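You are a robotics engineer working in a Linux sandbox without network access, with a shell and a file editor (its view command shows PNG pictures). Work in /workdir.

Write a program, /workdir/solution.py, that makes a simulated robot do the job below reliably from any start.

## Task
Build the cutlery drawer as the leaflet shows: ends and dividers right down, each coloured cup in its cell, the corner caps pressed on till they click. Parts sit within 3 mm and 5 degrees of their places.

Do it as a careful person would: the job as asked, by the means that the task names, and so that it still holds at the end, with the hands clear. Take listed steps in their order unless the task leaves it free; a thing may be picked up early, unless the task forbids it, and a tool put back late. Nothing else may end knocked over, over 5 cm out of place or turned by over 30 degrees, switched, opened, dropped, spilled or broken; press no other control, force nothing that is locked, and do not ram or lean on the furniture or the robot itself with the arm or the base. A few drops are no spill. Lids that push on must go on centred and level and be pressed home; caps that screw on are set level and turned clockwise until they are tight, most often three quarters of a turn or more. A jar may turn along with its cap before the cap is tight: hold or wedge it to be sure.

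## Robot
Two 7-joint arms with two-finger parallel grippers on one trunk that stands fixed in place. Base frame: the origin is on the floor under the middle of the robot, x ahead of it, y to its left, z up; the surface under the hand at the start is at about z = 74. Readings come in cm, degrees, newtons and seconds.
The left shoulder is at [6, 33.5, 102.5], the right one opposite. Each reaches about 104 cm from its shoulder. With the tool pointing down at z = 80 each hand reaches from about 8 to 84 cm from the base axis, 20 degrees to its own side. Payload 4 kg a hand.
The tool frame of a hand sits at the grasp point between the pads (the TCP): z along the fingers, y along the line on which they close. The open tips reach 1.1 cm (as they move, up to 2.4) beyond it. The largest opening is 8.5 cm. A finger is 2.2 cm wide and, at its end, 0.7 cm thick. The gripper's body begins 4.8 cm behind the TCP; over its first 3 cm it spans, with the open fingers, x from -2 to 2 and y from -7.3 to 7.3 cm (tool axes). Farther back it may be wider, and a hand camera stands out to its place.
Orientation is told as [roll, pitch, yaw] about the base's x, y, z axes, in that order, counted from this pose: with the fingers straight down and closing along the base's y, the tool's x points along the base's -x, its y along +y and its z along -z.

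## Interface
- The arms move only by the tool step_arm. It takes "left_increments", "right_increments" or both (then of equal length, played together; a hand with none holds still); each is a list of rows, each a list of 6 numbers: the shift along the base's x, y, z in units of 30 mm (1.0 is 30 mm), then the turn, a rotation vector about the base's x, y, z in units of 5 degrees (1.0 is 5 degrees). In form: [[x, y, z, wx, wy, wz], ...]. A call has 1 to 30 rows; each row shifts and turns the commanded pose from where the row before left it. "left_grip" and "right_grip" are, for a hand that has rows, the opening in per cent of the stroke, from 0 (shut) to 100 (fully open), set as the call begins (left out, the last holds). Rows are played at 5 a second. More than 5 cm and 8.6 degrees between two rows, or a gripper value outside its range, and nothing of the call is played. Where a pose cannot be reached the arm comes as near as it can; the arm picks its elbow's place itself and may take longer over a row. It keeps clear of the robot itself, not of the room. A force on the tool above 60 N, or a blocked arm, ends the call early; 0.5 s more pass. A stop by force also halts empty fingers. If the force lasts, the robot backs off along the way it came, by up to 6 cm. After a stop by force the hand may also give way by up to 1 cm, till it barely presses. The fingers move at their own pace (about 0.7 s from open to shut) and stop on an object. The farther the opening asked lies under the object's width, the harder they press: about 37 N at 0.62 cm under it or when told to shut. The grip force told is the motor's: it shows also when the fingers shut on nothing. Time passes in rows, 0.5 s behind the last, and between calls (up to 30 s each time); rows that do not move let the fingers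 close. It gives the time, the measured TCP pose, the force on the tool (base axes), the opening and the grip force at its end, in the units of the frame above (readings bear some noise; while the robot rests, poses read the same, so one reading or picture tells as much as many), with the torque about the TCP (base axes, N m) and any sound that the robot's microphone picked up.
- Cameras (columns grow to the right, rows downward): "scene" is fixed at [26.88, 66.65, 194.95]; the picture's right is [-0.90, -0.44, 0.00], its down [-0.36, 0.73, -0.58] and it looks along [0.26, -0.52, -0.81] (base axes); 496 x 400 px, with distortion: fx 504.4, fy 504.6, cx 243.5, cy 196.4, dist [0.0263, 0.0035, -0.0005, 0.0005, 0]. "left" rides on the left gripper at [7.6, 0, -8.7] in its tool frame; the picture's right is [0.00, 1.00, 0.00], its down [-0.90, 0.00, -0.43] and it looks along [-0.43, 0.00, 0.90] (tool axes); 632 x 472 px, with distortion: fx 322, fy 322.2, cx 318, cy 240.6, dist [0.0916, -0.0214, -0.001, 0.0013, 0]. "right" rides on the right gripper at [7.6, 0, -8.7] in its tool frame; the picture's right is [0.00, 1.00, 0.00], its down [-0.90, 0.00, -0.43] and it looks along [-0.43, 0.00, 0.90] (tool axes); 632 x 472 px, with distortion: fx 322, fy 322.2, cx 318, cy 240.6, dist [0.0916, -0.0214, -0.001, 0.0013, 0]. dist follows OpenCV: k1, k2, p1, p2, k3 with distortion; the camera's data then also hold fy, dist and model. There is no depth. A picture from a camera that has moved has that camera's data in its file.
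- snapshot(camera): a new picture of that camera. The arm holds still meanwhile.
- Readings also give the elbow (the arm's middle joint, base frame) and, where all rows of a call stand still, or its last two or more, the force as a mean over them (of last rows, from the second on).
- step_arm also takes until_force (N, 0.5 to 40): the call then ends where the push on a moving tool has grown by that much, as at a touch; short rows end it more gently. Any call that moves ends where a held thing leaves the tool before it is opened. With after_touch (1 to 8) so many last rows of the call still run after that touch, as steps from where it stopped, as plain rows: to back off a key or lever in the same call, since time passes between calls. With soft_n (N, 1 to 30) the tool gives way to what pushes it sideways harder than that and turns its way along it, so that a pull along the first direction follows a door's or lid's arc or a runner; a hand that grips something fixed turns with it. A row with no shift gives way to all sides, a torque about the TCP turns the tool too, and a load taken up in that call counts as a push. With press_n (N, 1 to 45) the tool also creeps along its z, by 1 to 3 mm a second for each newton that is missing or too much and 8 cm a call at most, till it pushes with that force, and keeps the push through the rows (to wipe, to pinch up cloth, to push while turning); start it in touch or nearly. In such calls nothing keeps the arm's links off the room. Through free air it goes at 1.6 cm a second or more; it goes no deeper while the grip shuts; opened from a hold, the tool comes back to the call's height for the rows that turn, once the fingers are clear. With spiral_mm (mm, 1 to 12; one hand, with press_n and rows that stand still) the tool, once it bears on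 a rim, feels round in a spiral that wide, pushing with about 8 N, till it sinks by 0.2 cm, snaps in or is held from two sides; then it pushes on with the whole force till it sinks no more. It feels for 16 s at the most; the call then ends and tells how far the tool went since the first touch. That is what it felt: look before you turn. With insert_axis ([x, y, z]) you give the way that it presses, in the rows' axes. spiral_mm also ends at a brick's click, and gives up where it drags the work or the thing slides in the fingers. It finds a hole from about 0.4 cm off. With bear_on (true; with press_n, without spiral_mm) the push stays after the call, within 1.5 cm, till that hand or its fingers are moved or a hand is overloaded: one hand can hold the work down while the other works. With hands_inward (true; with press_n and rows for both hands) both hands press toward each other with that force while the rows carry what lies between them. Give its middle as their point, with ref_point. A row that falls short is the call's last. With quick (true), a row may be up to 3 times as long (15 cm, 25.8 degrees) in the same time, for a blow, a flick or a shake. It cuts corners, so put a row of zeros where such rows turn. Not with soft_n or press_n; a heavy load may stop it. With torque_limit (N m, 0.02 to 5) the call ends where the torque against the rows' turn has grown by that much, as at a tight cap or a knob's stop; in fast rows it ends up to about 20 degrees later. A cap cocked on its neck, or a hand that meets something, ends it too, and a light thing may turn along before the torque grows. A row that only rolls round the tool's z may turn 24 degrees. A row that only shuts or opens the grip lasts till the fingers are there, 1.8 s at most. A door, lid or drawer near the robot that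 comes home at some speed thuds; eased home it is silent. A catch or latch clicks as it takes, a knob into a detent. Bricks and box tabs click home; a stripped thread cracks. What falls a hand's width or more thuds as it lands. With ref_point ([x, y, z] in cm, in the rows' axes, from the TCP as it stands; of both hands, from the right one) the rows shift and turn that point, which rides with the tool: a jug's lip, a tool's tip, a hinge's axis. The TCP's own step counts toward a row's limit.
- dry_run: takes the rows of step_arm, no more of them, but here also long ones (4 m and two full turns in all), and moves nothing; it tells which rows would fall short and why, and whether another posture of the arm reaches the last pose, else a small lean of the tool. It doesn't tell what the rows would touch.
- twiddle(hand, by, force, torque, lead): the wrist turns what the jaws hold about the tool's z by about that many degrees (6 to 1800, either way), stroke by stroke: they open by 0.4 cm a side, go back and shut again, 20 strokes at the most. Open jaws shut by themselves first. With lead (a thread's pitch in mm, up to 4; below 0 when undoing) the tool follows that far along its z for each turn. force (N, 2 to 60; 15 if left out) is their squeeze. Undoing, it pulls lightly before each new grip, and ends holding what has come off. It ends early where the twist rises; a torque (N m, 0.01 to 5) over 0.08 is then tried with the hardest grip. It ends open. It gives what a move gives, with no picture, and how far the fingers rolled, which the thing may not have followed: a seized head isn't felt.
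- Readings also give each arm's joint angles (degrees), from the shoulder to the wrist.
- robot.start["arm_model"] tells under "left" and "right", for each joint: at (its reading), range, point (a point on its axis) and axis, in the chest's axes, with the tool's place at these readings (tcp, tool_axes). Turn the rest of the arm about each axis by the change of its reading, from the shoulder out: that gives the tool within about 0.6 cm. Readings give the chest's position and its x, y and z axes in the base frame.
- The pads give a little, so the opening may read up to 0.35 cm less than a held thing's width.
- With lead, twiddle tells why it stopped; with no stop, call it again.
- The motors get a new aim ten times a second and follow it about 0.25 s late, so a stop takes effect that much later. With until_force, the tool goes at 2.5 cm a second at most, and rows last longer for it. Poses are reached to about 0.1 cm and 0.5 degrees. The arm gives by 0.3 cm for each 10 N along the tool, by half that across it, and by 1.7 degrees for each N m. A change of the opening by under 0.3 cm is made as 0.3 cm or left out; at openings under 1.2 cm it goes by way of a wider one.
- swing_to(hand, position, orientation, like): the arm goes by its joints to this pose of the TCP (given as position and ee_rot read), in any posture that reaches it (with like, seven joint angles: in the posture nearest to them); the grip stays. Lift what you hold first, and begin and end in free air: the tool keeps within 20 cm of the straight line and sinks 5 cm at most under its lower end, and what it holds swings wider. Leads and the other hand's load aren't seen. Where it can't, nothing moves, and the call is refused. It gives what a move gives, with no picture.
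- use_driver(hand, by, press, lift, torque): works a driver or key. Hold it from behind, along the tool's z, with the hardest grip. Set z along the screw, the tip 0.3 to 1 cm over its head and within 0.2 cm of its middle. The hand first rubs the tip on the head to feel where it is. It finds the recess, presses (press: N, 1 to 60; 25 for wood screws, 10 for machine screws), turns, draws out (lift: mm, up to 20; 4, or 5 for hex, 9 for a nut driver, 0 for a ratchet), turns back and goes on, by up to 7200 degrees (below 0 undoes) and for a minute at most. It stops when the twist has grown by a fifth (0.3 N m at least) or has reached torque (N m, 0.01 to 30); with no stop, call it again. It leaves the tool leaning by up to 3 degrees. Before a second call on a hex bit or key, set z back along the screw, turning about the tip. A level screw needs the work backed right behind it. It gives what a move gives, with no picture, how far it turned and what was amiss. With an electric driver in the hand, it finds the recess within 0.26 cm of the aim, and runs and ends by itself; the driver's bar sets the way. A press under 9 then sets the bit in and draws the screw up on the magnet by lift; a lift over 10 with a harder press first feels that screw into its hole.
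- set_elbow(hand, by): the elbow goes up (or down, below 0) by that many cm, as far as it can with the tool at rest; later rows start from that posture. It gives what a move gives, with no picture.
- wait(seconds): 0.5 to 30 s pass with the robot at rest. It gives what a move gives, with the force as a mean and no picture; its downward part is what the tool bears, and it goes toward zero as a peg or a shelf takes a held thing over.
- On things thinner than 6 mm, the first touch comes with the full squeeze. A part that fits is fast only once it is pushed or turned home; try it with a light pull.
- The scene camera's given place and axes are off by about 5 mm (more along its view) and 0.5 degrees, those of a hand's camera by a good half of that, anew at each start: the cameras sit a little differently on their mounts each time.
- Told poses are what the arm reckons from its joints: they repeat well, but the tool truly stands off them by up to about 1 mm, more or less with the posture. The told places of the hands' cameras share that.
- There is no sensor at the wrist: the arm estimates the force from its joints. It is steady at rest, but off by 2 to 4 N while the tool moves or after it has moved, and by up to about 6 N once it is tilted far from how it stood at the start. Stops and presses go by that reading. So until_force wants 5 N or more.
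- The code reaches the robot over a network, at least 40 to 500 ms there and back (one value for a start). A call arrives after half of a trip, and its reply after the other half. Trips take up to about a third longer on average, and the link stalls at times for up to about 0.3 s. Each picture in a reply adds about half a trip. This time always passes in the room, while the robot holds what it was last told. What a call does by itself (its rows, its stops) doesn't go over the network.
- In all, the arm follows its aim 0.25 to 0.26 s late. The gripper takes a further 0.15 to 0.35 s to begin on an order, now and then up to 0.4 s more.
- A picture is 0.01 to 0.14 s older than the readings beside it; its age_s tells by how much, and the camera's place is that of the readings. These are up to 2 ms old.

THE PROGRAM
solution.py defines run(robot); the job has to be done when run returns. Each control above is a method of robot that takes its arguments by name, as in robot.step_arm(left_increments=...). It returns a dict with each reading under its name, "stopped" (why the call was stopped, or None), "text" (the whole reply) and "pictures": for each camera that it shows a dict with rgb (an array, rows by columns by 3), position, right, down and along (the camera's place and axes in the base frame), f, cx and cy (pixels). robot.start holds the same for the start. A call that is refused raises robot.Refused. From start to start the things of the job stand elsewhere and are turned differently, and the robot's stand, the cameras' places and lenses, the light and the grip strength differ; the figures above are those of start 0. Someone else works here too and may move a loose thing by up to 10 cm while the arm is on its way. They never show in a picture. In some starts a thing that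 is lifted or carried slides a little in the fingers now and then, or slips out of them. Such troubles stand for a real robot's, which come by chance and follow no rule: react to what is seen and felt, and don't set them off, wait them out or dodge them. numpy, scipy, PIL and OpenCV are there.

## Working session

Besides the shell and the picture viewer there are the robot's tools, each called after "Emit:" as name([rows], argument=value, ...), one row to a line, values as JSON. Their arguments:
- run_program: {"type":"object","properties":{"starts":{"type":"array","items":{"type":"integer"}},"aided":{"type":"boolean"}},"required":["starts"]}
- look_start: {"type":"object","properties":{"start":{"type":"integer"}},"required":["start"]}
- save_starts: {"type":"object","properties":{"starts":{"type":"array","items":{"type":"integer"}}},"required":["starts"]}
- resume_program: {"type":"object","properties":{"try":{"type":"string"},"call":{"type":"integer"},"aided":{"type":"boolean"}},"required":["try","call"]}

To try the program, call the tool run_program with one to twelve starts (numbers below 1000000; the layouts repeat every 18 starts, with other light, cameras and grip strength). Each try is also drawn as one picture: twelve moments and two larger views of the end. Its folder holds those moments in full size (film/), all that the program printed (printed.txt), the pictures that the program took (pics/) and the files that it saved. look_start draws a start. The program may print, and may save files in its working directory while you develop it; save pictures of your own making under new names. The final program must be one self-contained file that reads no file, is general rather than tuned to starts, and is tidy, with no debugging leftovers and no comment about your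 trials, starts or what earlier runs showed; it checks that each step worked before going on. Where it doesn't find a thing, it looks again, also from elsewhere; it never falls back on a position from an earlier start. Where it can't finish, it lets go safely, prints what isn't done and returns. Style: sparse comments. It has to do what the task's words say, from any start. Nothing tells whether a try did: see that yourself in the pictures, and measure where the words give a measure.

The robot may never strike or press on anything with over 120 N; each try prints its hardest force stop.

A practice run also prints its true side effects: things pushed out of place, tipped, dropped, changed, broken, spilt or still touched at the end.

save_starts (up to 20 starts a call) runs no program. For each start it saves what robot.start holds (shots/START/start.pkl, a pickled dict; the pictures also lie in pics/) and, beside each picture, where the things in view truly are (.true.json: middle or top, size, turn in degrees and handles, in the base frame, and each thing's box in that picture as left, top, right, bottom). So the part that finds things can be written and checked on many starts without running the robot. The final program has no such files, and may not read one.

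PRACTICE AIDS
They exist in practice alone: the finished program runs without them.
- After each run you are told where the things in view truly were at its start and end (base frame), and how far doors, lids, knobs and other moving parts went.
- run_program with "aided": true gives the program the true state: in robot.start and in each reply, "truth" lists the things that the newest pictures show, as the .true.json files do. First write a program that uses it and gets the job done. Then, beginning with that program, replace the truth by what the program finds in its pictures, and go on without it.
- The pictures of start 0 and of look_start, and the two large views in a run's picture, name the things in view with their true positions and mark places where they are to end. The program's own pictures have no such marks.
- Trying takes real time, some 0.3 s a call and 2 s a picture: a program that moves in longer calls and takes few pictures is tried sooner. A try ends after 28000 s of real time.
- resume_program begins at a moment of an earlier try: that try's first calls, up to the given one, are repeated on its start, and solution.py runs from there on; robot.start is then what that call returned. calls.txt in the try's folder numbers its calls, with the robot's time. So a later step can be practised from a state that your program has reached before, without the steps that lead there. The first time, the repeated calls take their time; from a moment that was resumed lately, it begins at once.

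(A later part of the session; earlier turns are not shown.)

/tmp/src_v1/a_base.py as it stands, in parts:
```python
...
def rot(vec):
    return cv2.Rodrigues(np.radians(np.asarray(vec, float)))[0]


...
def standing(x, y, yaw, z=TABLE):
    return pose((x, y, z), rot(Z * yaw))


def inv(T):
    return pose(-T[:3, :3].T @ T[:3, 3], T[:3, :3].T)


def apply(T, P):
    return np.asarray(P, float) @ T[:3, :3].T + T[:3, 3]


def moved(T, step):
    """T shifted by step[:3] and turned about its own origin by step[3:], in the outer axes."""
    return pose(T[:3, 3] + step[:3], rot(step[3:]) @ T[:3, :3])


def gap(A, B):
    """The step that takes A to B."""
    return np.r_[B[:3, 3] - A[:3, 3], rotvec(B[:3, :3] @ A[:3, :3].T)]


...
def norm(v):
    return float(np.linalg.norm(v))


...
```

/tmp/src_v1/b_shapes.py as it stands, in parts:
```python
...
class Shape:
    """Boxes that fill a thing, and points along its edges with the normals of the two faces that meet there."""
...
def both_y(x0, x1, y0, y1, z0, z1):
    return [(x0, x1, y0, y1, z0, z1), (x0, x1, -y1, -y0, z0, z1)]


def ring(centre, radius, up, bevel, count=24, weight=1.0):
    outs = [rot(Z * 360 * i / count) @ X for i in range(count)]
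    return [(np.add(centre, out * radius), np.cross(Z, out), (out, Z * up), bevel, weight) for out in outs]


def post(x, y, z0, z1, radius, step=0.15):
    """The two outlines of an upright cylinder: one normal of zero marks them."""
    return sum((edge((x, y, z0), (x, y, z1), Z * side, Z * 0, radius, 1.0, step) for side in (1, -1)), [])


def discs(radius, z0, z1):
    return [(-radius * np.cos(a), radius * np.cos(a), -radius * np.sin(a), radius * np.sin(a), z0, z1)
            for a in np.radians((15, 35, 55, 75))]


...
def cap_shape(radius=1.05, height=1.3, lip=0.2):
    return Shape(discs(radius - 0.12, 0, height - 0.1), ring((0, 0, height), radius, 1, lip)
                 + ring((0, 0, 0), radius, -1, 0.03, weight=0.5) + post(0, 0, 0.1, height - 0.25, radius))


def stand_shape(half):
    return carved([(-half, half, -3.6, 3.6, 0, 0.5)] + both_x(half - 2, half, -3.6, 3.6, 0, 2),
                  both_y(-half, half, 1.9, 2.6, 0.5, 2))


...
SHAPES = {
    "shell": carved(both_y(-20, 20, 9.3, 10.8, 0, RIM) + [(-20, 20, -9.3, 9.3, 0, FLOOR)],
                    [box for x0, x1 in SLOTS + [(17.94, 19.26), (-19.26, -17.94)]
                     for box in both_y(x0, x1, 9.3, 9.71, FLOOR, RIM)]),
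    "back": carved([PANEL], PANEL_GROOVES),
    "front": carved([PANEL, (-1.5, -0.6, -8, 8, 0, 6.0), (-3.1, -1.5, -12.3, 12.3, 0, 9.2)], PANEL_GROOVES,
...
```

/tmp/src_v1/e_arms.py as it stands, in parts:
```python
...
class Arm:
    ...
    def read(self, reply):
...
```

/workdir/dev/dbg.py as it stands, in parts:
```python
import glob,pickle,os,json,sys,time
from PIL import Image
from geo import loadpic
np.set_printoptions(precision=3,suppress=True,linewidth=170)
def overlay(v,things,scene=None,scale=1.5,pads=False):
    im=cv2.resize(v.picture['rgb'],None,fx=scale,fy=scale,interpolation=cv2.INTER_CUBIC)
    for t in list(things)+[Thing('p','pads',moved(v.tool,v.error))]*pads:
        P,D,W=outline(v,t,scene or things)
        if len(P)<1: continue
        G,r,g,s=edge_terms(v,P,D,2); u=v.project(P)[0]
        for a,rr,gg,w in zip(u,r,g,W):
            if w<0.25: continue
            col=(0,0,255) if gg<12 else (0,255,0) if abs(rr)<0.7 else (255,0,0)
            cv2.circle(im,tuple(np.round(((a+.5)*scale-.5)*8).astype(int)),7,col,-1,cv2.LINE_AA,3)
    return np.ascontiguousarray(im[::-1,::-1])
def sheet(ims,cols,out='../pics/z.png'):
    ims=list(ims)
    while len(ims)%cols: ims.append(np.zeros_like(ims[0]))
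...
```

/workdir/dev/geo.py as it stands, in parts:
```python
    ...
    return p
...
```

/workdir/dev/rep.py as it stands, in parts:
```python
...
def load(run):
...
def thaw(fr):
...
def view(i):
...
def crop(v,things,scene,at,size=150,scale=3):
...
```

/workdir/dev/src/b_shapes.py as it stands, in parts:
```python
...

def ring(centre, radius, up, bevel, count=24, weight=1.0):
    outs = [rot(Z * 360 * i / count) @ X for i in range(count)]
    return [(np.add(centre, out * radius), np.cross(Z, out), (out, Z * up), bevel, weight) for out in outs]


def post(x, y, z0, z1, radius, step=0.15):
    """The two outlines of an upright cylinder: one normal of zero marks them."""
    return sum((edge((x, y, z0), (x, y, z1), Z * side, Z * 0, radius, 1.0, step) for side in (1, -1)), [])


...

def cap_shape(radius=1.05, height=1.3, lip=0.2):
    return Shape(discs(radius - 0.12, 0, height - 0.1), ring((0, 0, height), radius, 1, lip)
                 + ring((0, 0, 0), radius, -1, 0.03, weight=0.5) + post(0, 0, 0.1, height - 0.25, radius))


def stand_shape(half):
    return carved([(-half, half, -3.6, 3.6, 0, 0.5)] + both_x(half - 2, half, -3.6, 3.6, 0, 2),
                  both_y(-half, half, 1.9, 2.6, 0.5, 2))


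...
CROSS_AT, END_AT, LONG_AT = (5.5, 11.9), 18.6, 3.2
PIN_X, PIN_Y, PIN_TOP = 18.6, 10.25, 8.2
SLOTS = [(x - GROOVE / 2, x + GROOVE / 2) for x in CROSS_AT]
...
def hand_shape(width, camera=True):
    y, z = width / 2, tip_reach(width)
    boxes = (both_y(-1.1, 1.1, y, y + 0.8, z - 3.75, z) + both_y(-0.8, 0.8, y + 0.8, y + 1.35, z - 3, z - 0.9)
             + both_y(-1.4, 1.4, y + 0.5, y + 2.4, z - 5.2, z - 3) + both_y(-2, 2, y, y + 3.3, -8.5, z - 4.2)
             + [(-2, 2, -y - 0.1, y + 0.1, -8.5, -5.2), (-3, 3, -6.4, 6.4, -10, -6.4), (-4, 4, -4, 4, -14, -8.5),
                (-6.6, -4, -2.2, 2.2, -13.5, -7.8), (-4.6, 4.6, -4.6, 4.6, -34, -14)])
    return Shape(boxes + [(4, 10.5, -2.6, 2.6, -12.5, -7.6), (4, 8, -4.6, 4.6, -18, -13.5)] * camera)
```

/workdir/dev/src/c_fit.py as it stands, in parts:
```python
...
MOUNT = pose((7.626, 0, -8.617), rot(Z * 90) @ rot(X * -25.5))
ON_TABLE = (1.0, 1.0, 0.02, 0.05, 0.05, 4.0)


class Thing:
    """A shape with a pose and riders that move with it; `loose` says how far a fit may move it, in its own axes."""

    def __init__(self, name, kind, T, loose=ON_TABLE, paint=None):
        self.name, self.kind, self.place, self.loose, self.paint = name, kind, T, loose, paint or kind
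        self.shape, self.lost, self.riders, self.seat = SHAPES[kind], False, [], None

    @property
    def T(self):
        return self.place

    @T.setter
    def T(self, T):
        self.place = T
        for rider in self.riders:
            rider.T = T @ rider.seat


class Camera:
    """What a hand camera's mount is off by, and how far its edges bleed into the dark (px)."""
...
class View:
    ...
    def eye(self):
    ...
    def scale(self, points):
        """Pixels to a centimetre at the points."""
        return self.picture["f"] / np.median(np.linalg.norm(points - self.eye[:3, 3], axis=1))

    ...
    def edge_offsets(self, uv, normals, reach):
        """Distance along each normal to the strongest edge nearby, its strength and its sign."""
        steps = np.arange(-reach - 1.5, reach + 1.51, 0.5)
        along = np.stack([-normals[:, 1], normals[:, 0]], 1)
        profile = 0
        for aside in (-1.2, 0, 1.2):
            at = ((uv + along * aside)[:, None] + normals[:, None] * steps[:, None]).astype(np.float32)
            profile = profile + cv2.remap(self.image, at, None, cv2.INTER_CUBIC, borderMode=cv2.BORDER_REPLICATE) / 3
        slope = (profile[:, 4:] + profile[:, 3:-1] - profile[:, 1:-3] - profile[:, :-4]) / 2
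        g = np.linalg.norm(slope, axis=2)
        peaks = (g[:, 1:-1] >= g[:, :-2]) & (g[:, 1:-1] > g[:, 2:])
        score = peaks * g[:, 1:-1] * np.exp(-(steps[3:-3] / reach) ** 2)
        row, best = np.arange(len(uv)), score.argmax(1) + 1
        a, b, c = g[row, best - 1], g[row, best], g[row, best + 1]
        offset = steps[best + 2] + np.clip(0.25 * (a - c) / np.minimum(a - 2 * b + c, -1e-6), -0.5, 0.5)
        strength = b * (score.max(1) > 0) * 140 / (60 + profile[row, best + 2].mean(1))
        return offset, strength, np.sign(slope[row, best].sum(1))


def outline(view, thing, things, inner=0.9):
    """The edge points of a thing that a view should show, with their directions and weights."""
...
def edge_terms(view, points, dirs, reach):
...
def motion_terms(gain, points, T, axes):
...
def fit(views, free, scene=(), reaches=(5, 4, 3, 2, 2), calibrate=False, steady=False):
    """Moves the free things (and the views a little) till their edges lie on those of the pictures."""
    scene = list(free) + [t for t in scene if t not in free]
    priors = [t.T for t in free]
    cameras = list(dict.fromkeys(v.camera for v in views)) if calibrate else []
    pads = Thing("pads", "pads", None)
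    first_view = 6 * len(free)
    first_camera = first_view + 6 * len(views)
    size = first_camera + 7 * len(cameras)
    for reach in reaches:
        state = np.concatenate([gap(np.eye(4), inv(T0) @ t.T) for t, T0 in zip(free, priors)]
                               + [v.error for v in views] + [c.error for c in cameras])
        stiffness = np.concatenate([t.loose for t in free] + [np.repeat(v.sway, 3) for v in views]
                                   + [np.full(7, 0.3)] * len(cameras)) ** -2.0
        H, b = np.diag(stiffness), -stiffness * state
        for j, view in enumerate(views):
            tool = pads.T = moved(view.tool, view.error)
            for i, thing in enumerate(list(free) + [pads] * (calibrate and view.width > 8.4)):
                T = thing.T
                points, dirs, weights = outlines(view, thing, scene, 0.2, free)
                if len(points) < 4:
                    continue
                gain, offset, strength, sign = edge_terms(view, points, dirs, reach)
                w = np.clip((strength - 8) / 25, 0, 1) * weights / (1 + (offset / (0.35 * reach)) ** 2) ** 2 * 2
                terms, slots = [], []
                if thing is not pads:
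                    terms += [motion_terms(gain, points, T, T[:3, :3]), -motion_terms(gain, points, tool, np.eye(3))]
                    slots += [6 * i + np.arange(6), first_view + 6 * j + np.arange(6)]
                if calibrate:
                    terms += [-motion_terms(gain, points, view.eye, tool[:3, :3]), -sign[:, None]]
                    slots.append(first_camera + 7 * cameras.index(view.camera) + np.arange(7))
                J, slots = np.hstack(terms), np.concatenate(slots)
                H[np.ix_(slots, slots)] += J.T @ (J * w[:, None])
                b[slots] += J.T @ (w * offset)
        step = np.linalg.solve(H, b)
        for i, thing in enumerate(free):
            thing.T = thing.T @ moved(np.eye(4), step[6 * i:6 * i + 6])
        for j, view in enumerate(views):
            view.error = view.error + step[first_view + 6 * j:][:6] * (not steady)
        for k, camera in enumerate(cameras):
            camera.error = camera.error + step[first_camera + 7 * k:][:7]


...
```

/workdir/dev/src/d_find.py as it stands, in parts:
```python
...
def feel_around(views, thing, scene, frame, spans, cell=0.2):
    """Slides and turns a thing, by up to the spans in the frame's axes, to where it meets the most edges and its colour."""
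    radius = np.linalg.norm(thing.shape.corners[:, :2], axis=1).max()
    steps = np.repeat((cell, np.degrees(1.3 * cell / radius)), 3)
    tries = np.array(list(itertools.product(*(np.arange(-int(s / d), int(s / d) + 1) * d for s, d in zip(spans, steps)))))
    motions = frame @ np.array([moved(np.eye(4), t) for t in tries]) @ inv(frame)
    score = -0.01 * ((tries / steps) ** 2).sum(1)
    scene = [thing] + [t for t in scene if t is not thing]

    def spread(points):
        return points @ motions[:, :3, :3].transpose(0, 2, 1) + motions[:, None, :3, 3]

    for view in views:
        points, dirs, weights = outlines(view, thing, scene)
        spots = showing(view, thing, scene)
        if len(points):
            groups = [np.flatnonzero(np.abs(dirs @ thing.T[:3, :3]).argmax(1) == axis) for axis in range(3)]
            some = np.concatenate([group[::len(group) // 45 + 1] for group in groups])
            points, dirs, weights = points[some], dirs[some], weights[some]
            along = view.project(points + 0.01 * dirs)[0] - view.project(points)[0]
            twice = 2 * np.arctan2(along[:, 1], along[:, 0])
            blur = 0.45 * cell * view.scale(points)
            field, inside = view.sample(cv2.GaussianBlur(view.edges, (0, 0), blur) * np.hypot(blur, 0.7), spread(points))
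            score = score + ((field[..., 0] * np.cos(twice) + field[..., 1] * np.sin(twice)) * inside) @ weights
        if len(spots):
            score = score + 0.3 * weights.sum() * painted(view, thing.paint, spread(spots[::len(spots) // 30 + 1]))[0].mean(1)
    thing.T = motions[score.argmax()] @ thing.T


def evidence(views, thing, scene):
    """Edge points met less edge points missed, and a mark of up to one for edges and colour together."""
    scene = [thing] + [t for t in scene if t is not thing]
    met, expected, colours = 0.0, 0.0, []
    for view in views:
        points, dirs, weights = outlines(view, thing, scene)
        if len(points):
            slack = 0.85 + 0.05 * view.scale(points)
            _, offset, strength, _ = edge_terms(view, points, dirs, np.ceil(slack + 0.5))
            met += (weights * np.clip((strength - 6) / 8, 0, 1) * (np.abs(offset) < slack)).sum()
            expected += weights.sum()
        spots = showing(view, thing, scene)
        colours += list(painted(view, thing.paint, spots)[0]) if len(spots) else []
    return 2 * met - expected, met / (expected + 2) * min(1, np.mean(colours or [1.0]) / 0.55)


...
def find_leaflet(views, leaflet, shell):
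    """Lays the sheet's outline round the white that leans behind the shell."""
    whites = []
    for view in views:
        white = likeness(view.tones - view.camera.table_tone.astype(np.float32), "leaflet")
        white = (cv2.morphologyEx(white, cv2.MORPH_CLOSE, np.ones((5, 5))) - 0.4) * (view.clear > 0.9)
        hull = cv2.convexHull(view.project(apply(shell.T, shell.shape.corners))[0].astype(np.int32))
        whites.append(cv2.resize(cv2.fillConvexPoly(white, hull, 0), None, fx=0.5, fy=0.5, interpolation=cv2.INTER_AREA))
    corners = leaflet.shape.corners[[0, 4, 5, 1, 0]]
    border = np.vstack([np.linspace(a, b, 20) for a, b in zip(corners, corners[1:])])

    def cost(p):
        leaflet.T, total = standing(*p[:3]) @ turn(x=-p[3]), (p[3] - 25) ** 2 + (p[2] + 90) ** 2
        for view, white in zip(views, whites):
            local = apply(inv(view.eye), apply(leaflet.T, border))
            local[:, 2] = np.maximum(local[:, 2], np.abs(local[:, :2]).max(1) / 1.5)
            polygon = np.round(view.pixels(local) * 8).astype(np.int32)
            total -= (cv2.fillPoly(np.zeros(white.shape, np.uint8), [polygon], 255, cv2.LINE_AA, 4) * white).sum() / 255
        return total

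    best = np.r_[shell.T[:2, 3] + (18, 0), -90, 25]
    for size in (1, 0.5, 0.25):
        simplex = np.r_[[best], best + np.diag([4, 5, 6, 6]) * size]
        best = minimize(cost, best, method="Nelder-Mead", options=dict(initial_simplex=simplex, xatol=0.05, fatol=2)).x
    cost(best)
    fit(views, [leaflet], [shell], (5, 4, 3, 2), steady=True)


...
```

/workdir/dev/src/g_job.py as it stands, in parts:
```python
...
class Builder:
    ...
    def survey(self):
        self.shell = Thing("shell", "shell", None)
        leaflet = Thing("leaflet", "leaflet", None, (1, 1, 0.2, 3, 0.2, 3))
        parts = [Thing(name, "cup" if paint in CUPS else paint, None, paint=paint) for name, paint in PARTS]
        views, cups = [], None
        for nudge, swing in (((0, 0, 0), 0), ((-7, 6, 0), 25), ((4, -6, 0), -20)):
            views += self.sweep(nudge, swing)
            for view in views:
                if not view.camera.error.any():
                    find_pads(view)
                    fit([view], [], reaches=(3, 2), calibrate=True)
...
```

```bash
cd /workdir; for s in 2 3 5 7 8 4; do echo "-- $s"; grep "dropped\|!!\|underside\|meet\|left the" runs/025_start$s/log.txt | cut -c1-175 | sed 's/the commanded pose is now the measured one//'; done | awk '!/meet/ || ++n<=12'
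```

```text
-- 2
underside 22 [ 55.    -6.24 106.99]
underside 23 [ 55.    -6.24 106.99]
dropped a corner cap 3 [35.54 12.3  88.61] 24 30 thud
dropped a corner cap 6 [44.12 18.36 88.62] 32 38 thud
dropped a corner cap 7 [ 52.75 -13.83  81.05] 40 46 
dropped the teal cup 5 [38.92 36.13 90.01] 48 53 thud
dropped the red cup 3 [54.81 37.67 87.5 ] 55 60 thudthudthudthud
dropped a cross divider 6 [ 60.69 -37.79  87.8 ] 62 67 thudthud
dropped a long divider 4 [ 39.42 -11.99  87.81] 69 75 
dropped the back 5 [ 64.97 -34.64  87.8 ] 77 82 thud
    left 767.2 stopped in row 6 (left hand): the held thing left the tool;   [ 0.9  1.4 -1. ] 0.71
!! the front slipped out
meet 12 45 [-0.06  0.06 -0.06  0.1   0.1  -0.3 ] [-0.02  0.02  0.05  0.    0.07  0.07] [ 0.9  2.7 -0.4] [ 2.5 -1.5  1.5] 2.86
meet 7 45 [ 0.09 -0.03  0.    0.1   0.1  -0.3 ] [ 0.02  0.04 -0.05  0.    0.07  0.07] [ 0.5  2.2 -0.1] [-0.8 -1.9 -1.5] -1.39
meet 5 45 [ 0.36  0.22 -0.07  0.   -0.1   1.2 ] [-0.48  0.18 -0.07 -0.1  -0.28 -0.18] [ 8.8  2.9 -0.7] [-10.6  -2.8   1. ] -2.42
meet 3.5 45 [ 0.92  0.55 -0.04  0.48  0.91  2.3 ] [-1.27  0.37  0.02 -0.09 -0.92  0.18] [ 2.1  2.9 -1.1] [-1.3 -1.4  0.7] -2.53
meet 3.5 35 [ 1.03  0.97  0.25 -1.5  -0.23  2.  ] [-1.21  0.13 -0.09  5.1  -0.31 -0.14] [2.  1.9 0.5] [-0.5 -1.7 -0.2] -2.41
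meet 3.5 25 [ 1.31  1.57  0.33 -4.3  -0.29  2.29] [-0.94 -0.14 -0.26  5.7   0.51 -0.22] [ 1.8  0.2 -1.1] [ 0.  -1.   0.9] -2.31
-- 3
underside 12 [ 54.92   6.22 107.09]
underside 13 [ 54.92   6.22 107.09]
dropped a corner cap 6 [56.01  8.37 88.59] 14 20 thud
dropped a corner cap 3 [37.48 22.01 80.84] 22 28 thud
dropped a corner cap 5 [ 51.77 -43.12  88.61] 30 35 thud
dropped the teal cup 4 [44.94 38.   90.99] 37 42 thudthud
-- 5
!! the corner cap is not where it was
dropped a corner cap 4 [ 42.4  -41.87  80.37] 24 30 
dropped a corner cap 3 [31.45 31.28 88.62] 32 37 
dropped the teal cup 5 [41.77 37.38 90.  ] 39 44 thud
dropped the red cup 6 [46.13 24.59 90.  ] 46 51 thud
dropped a cross divider 7 [ 57.97 -23.93  87.8 ] 53 58 thudthudthud
dropped a long divider 5 [ 35.56 -10.15  87.81] 60 66 thud
!! the fingers do not get round the back
dropped the front 6 [61.63 18.83 87.99] 70 76 thudthudthud
meet 12 45 [-0.05  0.01 -0.01 -0.   -0.2  -0.  ] [ 0.   -0.02  0.02  0.   -0.14 -0.04] [0.9 1.6 3.4] [-1.8 -1.8  1.7] 2.86
meet 7 45 [ 0.04 -0.01 -0.04  0.3   0.2  -0.  ] [ 0.03 -0.01  0.    0.   -0.14 -0.04] [1.2 1.  3.6] [-1.5 -2.2  0. ] -1.47
meet 5 45 [ 0.48  0.3   0.   -0.3   0.5   0.9 ] [-0.41  0.19 -0.04  0.   -0.    0.1 ] [8.1 0.7 1.4] [-9.  -3.1  0.6] -2.33
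meet 3.5 45 [ 1.24  0.6  -0.06  0.4   0.21  2.4 ] [-1.04  0.34 -0.03 -0.1  -0.57  0.43] [ 1.7 -0.2  1.8] [-2.  -2.6  0.2] -2.45
meet 3.5 35 [ 1.46  1.22  0.16 -2.    0.16  2.4 ] [-0.77  0.16 -0.2   1.8  -0.16  0.08] [1.5 0.2 1.7] [-2.6 -2.2  0.9] -2.35
meet 3.5 25 [ 1.84  1.62  0.28 -6.   -0.21  2.09] [-0.44 -0.16 -0.27  3.1   0.09  0.04] [0.8 0.3 0.4] [-2.5 -2.7  0.4] -2.28
-- 7
underside 12 [ 55.02  -6.24 107.07]
underside 13 [ 55.02  -6.24 107.07]
dropped a corner cap 6 [34.44 15.3  88.6 ] 14 20 thud
dropped a corner cap 5 [ 38.97 -28.35  88.6 ] 22 27 thudthud
dropped a corner cap 6 [ 29.82 -16.02  88.63] 29 35 thud
dropped the teal cup 3 [35.97 47.82 87.5 ] 37 43 thud
dropped the red cup 4 [55.51 43.07 90.02] 45 50 thud
dropped a cross divider 4 [ 64.35 -33.97  87.81] 52 57 thudthudthudthudthud
dropped a long divider 4 [38.27 -6.9  87.81] 59 64 thudthud
dropped the back 3 [ 63.65 -27.25  87.81] 66 71 thud
dropped the front 4 [46.84 31.06 87.8 ] 73 78 
-- 8
underside 12 [ 54.98  -6.31 106.98]
underside 13 [ 54.98  -6.31 106.98]
dropped a corner cap 7 [37.04 11.09 88.64] 14 20 thud
dropped a corner cap 6 [ 38.63 -28.58  88.63] 22 27 thudthud, thud
dropped a corner cap 6 [41.31 22.19 88.61] 29 35 thud, thudthud
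!! the teal cup is not where it was
dropped the red cup 3 [50.06 44.78 87.53] 38 44 thud
dropped a cross divider 3 [ 58.45 -38.51  87.83] 46 51 
dropped a long divider 7 [49.07 -6.83 87.83] 53 59 thud
dropped the back 4 [ 55.44 -31.71  78.44] 61 66 
dropped the front 6 [57.7  10.63 87.82] 68 74 thudthud
-- 4
underside 12 [ 55.09  -6.31 107.04]
underside 13 [ 55.09  -6.31 107.04]
dropped a corner cap 4 [51.77  6.89 83.18] 14 20 
dropped a corner cap 5 [34.48  1.26 88.61] 22 27 thud
dropped a corner cap 3 [ 56.49 -37.92  81.1 ] 29 34 
dropped the teal cup 4 [41.74 21.79 90.01] 36 42 thud
dropped the red cup 7 [57.62 22.05 90.01] 44 49 thudthudthud
dropped a cross divider 5 [ 58.12 -46.7   87.81] 51 57 thudthud
dropped a long divider 6 [ 41.36 -17.24  87.82] 59 65 thud
dropped the back 3 [ 61.7  -42.8   87.81] 67 72 thud
dropped the front 6 [58.87  8.4  87.7 ] 74 80 thud
```

```bash
cd /workdir/dev; cat > r3.py <<'EOF'
exec(open('rep.py').read())
ims=[]
for run,i,P in (('025_start2',22,(55,-6.24,107)),('025_start2',23,(55,-6.24,107)),('025_start3',12,(55,6.2,107)),('025_start7',12,(55,-6.24,107))):
    load(run); ims.append(crop(view(i),[],[],np.array(P),60,5))
sheet(ims,4,'../pics/z1.png')
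ims=[]
for s in (2,5,7,8,4):
    load(f'025_start{s}')
    for k,at,a,b in pickle.load(open(f'../runs/025_start{s}/drops.pkl','rb')):
        kind=ST[a]['things'][k]['kind']
        if kind in('cap','cup'): continue
        v=view(a+min(1,b-a-1)); im=cv2.resize(crop(v,[],[],np.r_[at[:2,3],76],380,1.0),(280,280),interpolation=cv2.INTER_AREA); cv2.putText(im,f'{s} {kind} {a}',(3,15),0,0.5,(255,0,0),1); ims.append(im)
sheet(ims,6)
EOF
python3 r3.py
```

```text
(no output)
```

View /workdir/pics/z1.png

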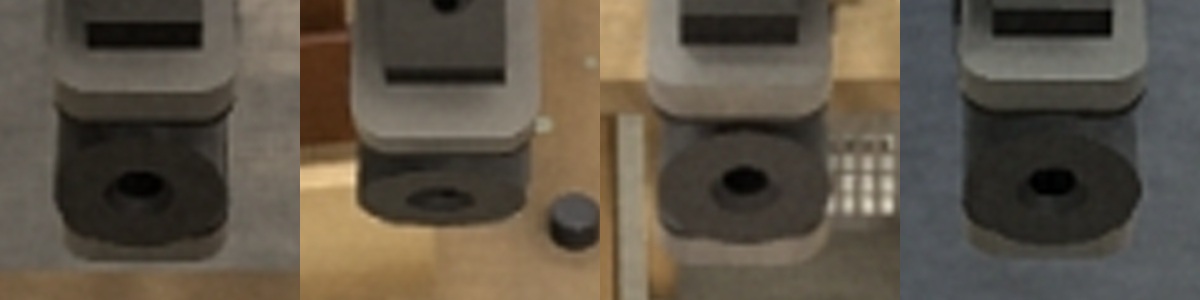

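View /workdir/pics/z.png

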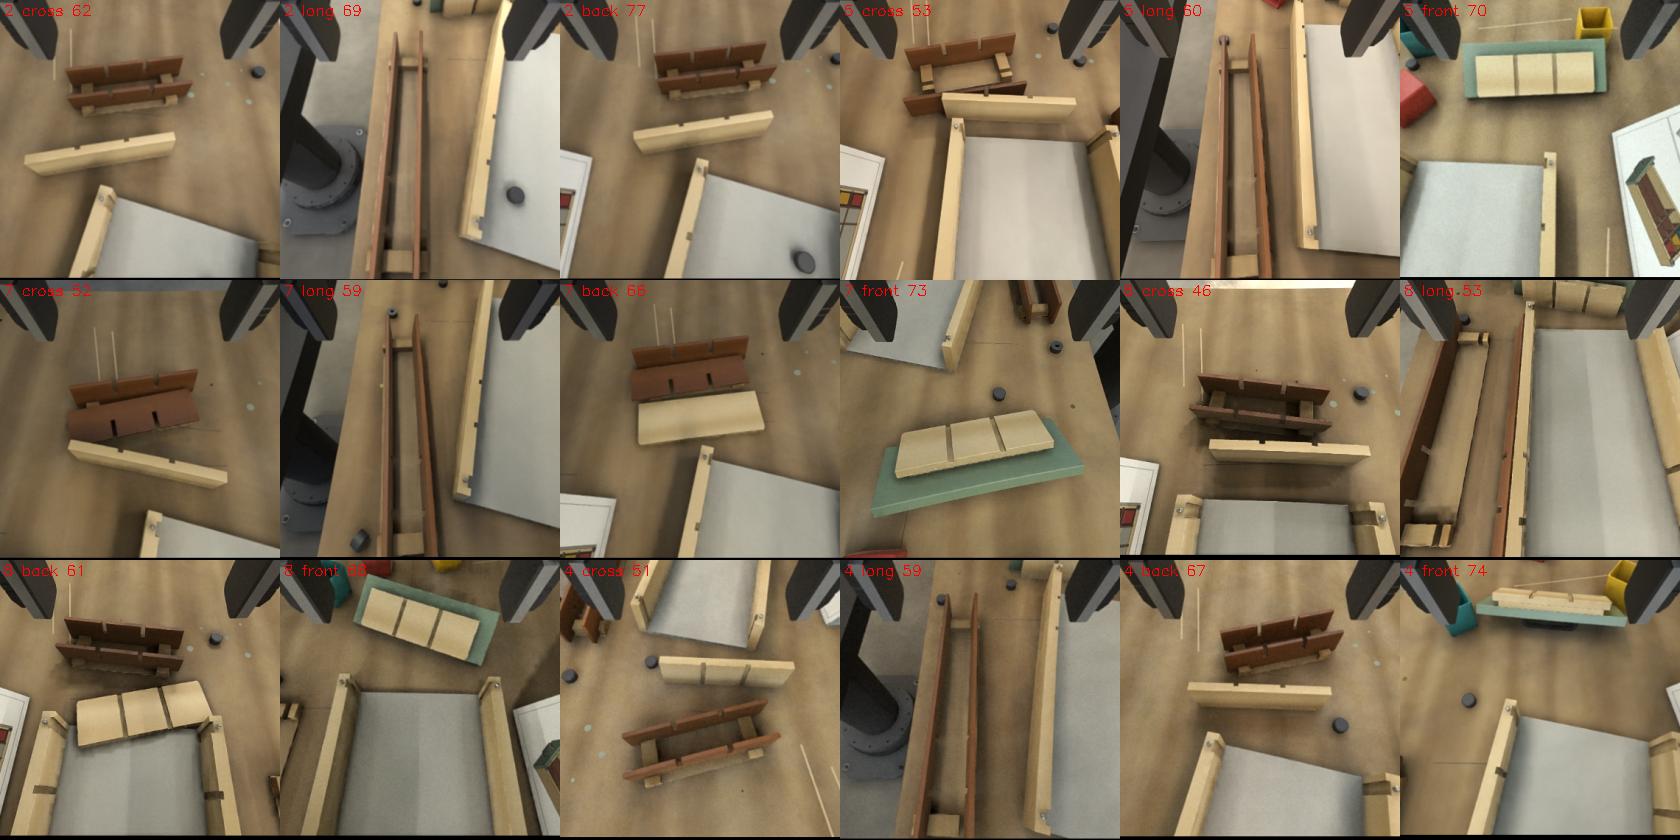

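```bash
cd /workdir/dev; cp -r src /tmp/src_v2; cat > sub.py <<'EOF'
def sub(f,a,b):
    s=open(f).read(); assert s.count(a)==1,(f,s.count(a),a); open(f,'w').write(s.replace(a,b))
def between_marks(f,a,z,b):
    s=open(f).read(); i=s.index(a); j=s.index(z,i) if z else len(s); open(f,'w').write(s[:i]+b+s[j:])
A,B,C,D,E,F,G=['src/'+n+'.py' for n in 'a_base b_shapes c_fit d_find e_arms f_plan g_job'.split()]
EOF
python3 - <<'EOF'
exec(open('sub.py').read())
between_marks(B,'def ring(','def post(','''def ring(radius, z, slopes, weight=1.0, count=24):
    """A circle between two faces whose normals rise by these angles."""
    outs = [rot(Z * 360 * i / count) @ X for i in range(count)]
    return [(out * radius + Z * z, np.cross(Z, out), [out * np.cos(a) + Z * np.sin(a) for a in np.radians(slopes)], 0, weight)
            for out in outs]


''')
between_marks(B,'def cap_shape(','def stand_shape(','''def cap_shape(radius=1.05, height=1.3, top=0.93, shoulder=1.06, socket=0.27):
    return Shape(discs(top, 0, height - 0.05),
                 ring(top, height, (90, 27)) + ring(radius, shoulder, (27, 0), 0.6) + ring(radius, 0, (0, -90), 0.6)
                 + ring(socket, 0, (-90, -90), 1.0, 12) + post(0, 0, 0.1, shoulder, radius))


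''')
sub(B,'18.6, 10.25, 8.2','18.6, 10.1, 8.2')
sub(B,'''boxes = (both_y(-1.1, 1.1, y, y + 0.8, z - 3.75, z) + both_y(-0.8, 0.8, y + 0.8, y + 1.35, z - 3, z - 0.9)
''','''boxes = (both_y(-1.1, 1.1, y, y + 0.8, z - 3.75, z - 0.25) + both_y(-0.85, 0.85, y, y + 0.8, z - 0.25, z)
             + both_y(-0.8, 0.8, y + 0.8, y + 1.35, z - 3, z - 0.9)
''')
# priors in given axes
sub(C,'''ON_TABLE = (1.0, 1.0, 0.02, 0.05, 0.05, 4.0)
''','''ON_TABLE = (1.0, 1.0, 0.02, 0.05, 0.05, 4.0)
ANYHOW = (1.0, 1.0, 1.0, 6.0, 6.0, 6.0)
''')
between_marks(C,'class Thing:','    @property\n    def T','''class Thing:
    """A shape with a pose, and riders that move with it."""

    def __init__(self, name, kind, T=None, paint=None):
        self.name, self.kind, self.place, self.paint = name, kind, T, paint or kind
        self.shape, self.lost, self.riders, self.seat = SHAPES[kind], False, [], None
        self.loose, self.axes = ON_TABLE, np.eye(3)
        self.mishaps = collections.Counter()

    @contextlib.contextmanager
    def loosened(self, loose, axes=np.eye(3)):
        """Says how far a fit may shift and turn it, in these axes."""
        before, self.loose, self.axes = (self.loose, self.axes), loose, axes
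        try:
            yield
        finally:
            self.loose, self.axes = before

''')
sub(C,'''        state = np.concatenate([gap(np.eye(4), inv(T0) @ t.T) for t, T0 in zip(free, priors)]''','''        state = np.concatenate([(gap(T0, t.T).reshape(2, 3) @ t.axes).ravel() for t, T0 in zip(free, priors)]''')
sub(C,'''motion_terms(gain, points, T, T[:3, :3]), -motion''','''motion_terms(gain, points, thing.T, thing.axes), -motion''')
sub(C,'''                T = thing.T
''','')
sub(C,'''thing.T = thing.T @ moved(np.eye(4), step[6 * i:6 * i + 6])''','''thing.T = moved(thing.T, (step[6 * i:6 * i + 6].reshape(2, 3) @ thing.axes.T).ravel())''')
sub(C,'Thing("pads", "pads", None)','Thing("pads", "pads")')
# reach per point
sub(C,'''        return self.picture["f"] / np.median(np.linalg.norm(points - self.eye[:3, 3], axis=1))''','''        return self.picture["f"] / np.linalg.norm(points - self.eye[:3, 3], axis=1)''')
sub(C,'''        steps = np.arange(-reach - 1.5, reach + 1.51, 0.5)
''','''        far = np.ceil(reach.max()) + 1.5
        steps = np.arange(-far, far + 0.01, 0.5)
''')
sub(C,'''        score = peaks * g[:, 1:-1] * np.exp(-(steps[3:-3] / reach) ** 2)
''','''        spread = (steps[3:-3] / reach[:, None]) ** 2
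        score = peaks * g[:, 1:-1] * np.exp(-spread) * (spread <= 1)
''')
sub(C,'''                gain, offset, strength, sign = edge_terms(view, points, dirs, reach)
                w = np.clip((strength - 8) / 25, 0, 1) * weights / (1 + (offset / (0.35 * reach)) ** 2) ** 2 * 2
''','''                pixels = 2 + (reach - 2) * np.clip(view.scale(points) / 7, 1, 1 if thing is pads else 3)
                gain, offset, strength, sign = edge_terms(view, points, dirs, pixels)
                w = np.clip((strength - 8) / 25, 0, 1) * weights / (1 + (offset / (0.35 * pixels)) ** 2) ** 2 * 2
''')
sub('dbg.py','edge_terms(v,P,D,2)','edge_terms(v,P,D,np.full(len(P),2.))')
sub(D,'blur = 0.45 * cell * view.scale(points)','blur = 0.45 * cell * np.median(view.scale(points))')
sub(D,'np.ceil(slack + 0.5)','slack + 1')
sub(G,'''leaflet = Thing("leaflet", "leaflet", None, (1, 1, 0.2, 3, 0.2, 3))''','''leaflet = Thing("leaflet", "leaflet")''')
sub(D,'''    fit(views, [leaflet], [shell], (5, 4, 3, 2), steady=True)''','''    with leaflet.loosened((1, 1, 0.2, 3, 0.2, 3), leaflet.T[:3, :3]):
        fit(views, [leaflet], [shell], (5, 4, 3, 2), steady=True)''')
EOF
cat > c1.py <<'EOF'
exec(open('rep.py').read())
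# calibrate the cap's rings on pre-grasp looks
data=[]
for s in (37,38,39,41,42,43):
    load(f'024_start{s}')
    for l in open(f'../runs/024_start{s}/log.txt'):
        w=l.split()
        if w[:1]==['seen'] and w[2]=='corner' and float(w[-1])>0.6:
            i=int(w[1]); W=thaw(ST[i+1]['things']); p=np.array(l.split('[')[1].split(']')[0].split(),float)
            t=min([t for t in W if t.kind=='cap'],key=lambda t:norm(t.T[:3,3]-p)); t.T=standing(p[0],p[1],0); data.append((view(i),t,W))
print(len(data))
def run(**k):
    sh=cap_shape(**k); marks=[]; res=[]
    for v,t,W in data:
        t.shape=sh; T0=t.T; fit([v],[t],W,(3,2,2),steady=True); P,D,Wt=outline(v,t,W); g,o,st,_=edge_terms(v,P,D,np.full(len(P),3.))
        L=apply(inv(t.T),P); out=np.c_[L[:,:2]/np.linalg.norm(L[:,:2],axis=1,keepdims=True),np.zeros(len(L))]@t.T[:3,:3].T
        res+=[(l[2],np.hypot(*l[:2]),oo,ss,gg@ou,gg[2],abs(d[2])) for l,oo,ss,gg,ou,d in zip(L,o,st,g,out,D)]
        marks.append(evidence([v],t,W)[1]); t.T=T0
    res=np.array(res); print(k,np.round(np.percentile(marks,(10,50,90)),2))
    for z in np.unique(np.round(res[res[:,6]<.5,0],2)):
        r=res[(abs(res[:,0]-z)<0.006)&(res[:,6]<.5)]; q=r[r[:,3]>10]
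        if len(q)>10: print('   ring',z,len(r),len(q),'dr,dz',np.linalg.lstsq(q[:,4:6],q[:,2],rcond=None)[0],'rms',np.std(q[:,2]).round(2),'strength',np.median(r[:,3]).round(0))
run(); run(top=0.96,shoulder=1.1)
EOF
python3 c1.py
```

```text
55
{} [0.75 0.86 0.94]
   ring 0.0 523 513 dr,dz [-0.001 -0.014] rms 0.43 strength 53.0
   ring 1.06 900 885 dr,dz [0.001 0.057] rms 0.8 strength 40.0
   ring 1.3 1130 1066 dr,dz [0.02  0.021] rms 1.01 strength 38.0
{'top': 0.96, 'shoulder': 1.1} [0.78 0.86 0.94]
   ring 0.0 523 513 dr,dz [-0.003 -0.01 ] rms 0.39 strength 52.0
   ring 1.1 900 887 dr,dz [0.   0.03] rms 0.74 strength 40.0
   ring 1.3 1127 1087 dr,dz [0.007 0.013] rms 1.18 strength 38.0
```

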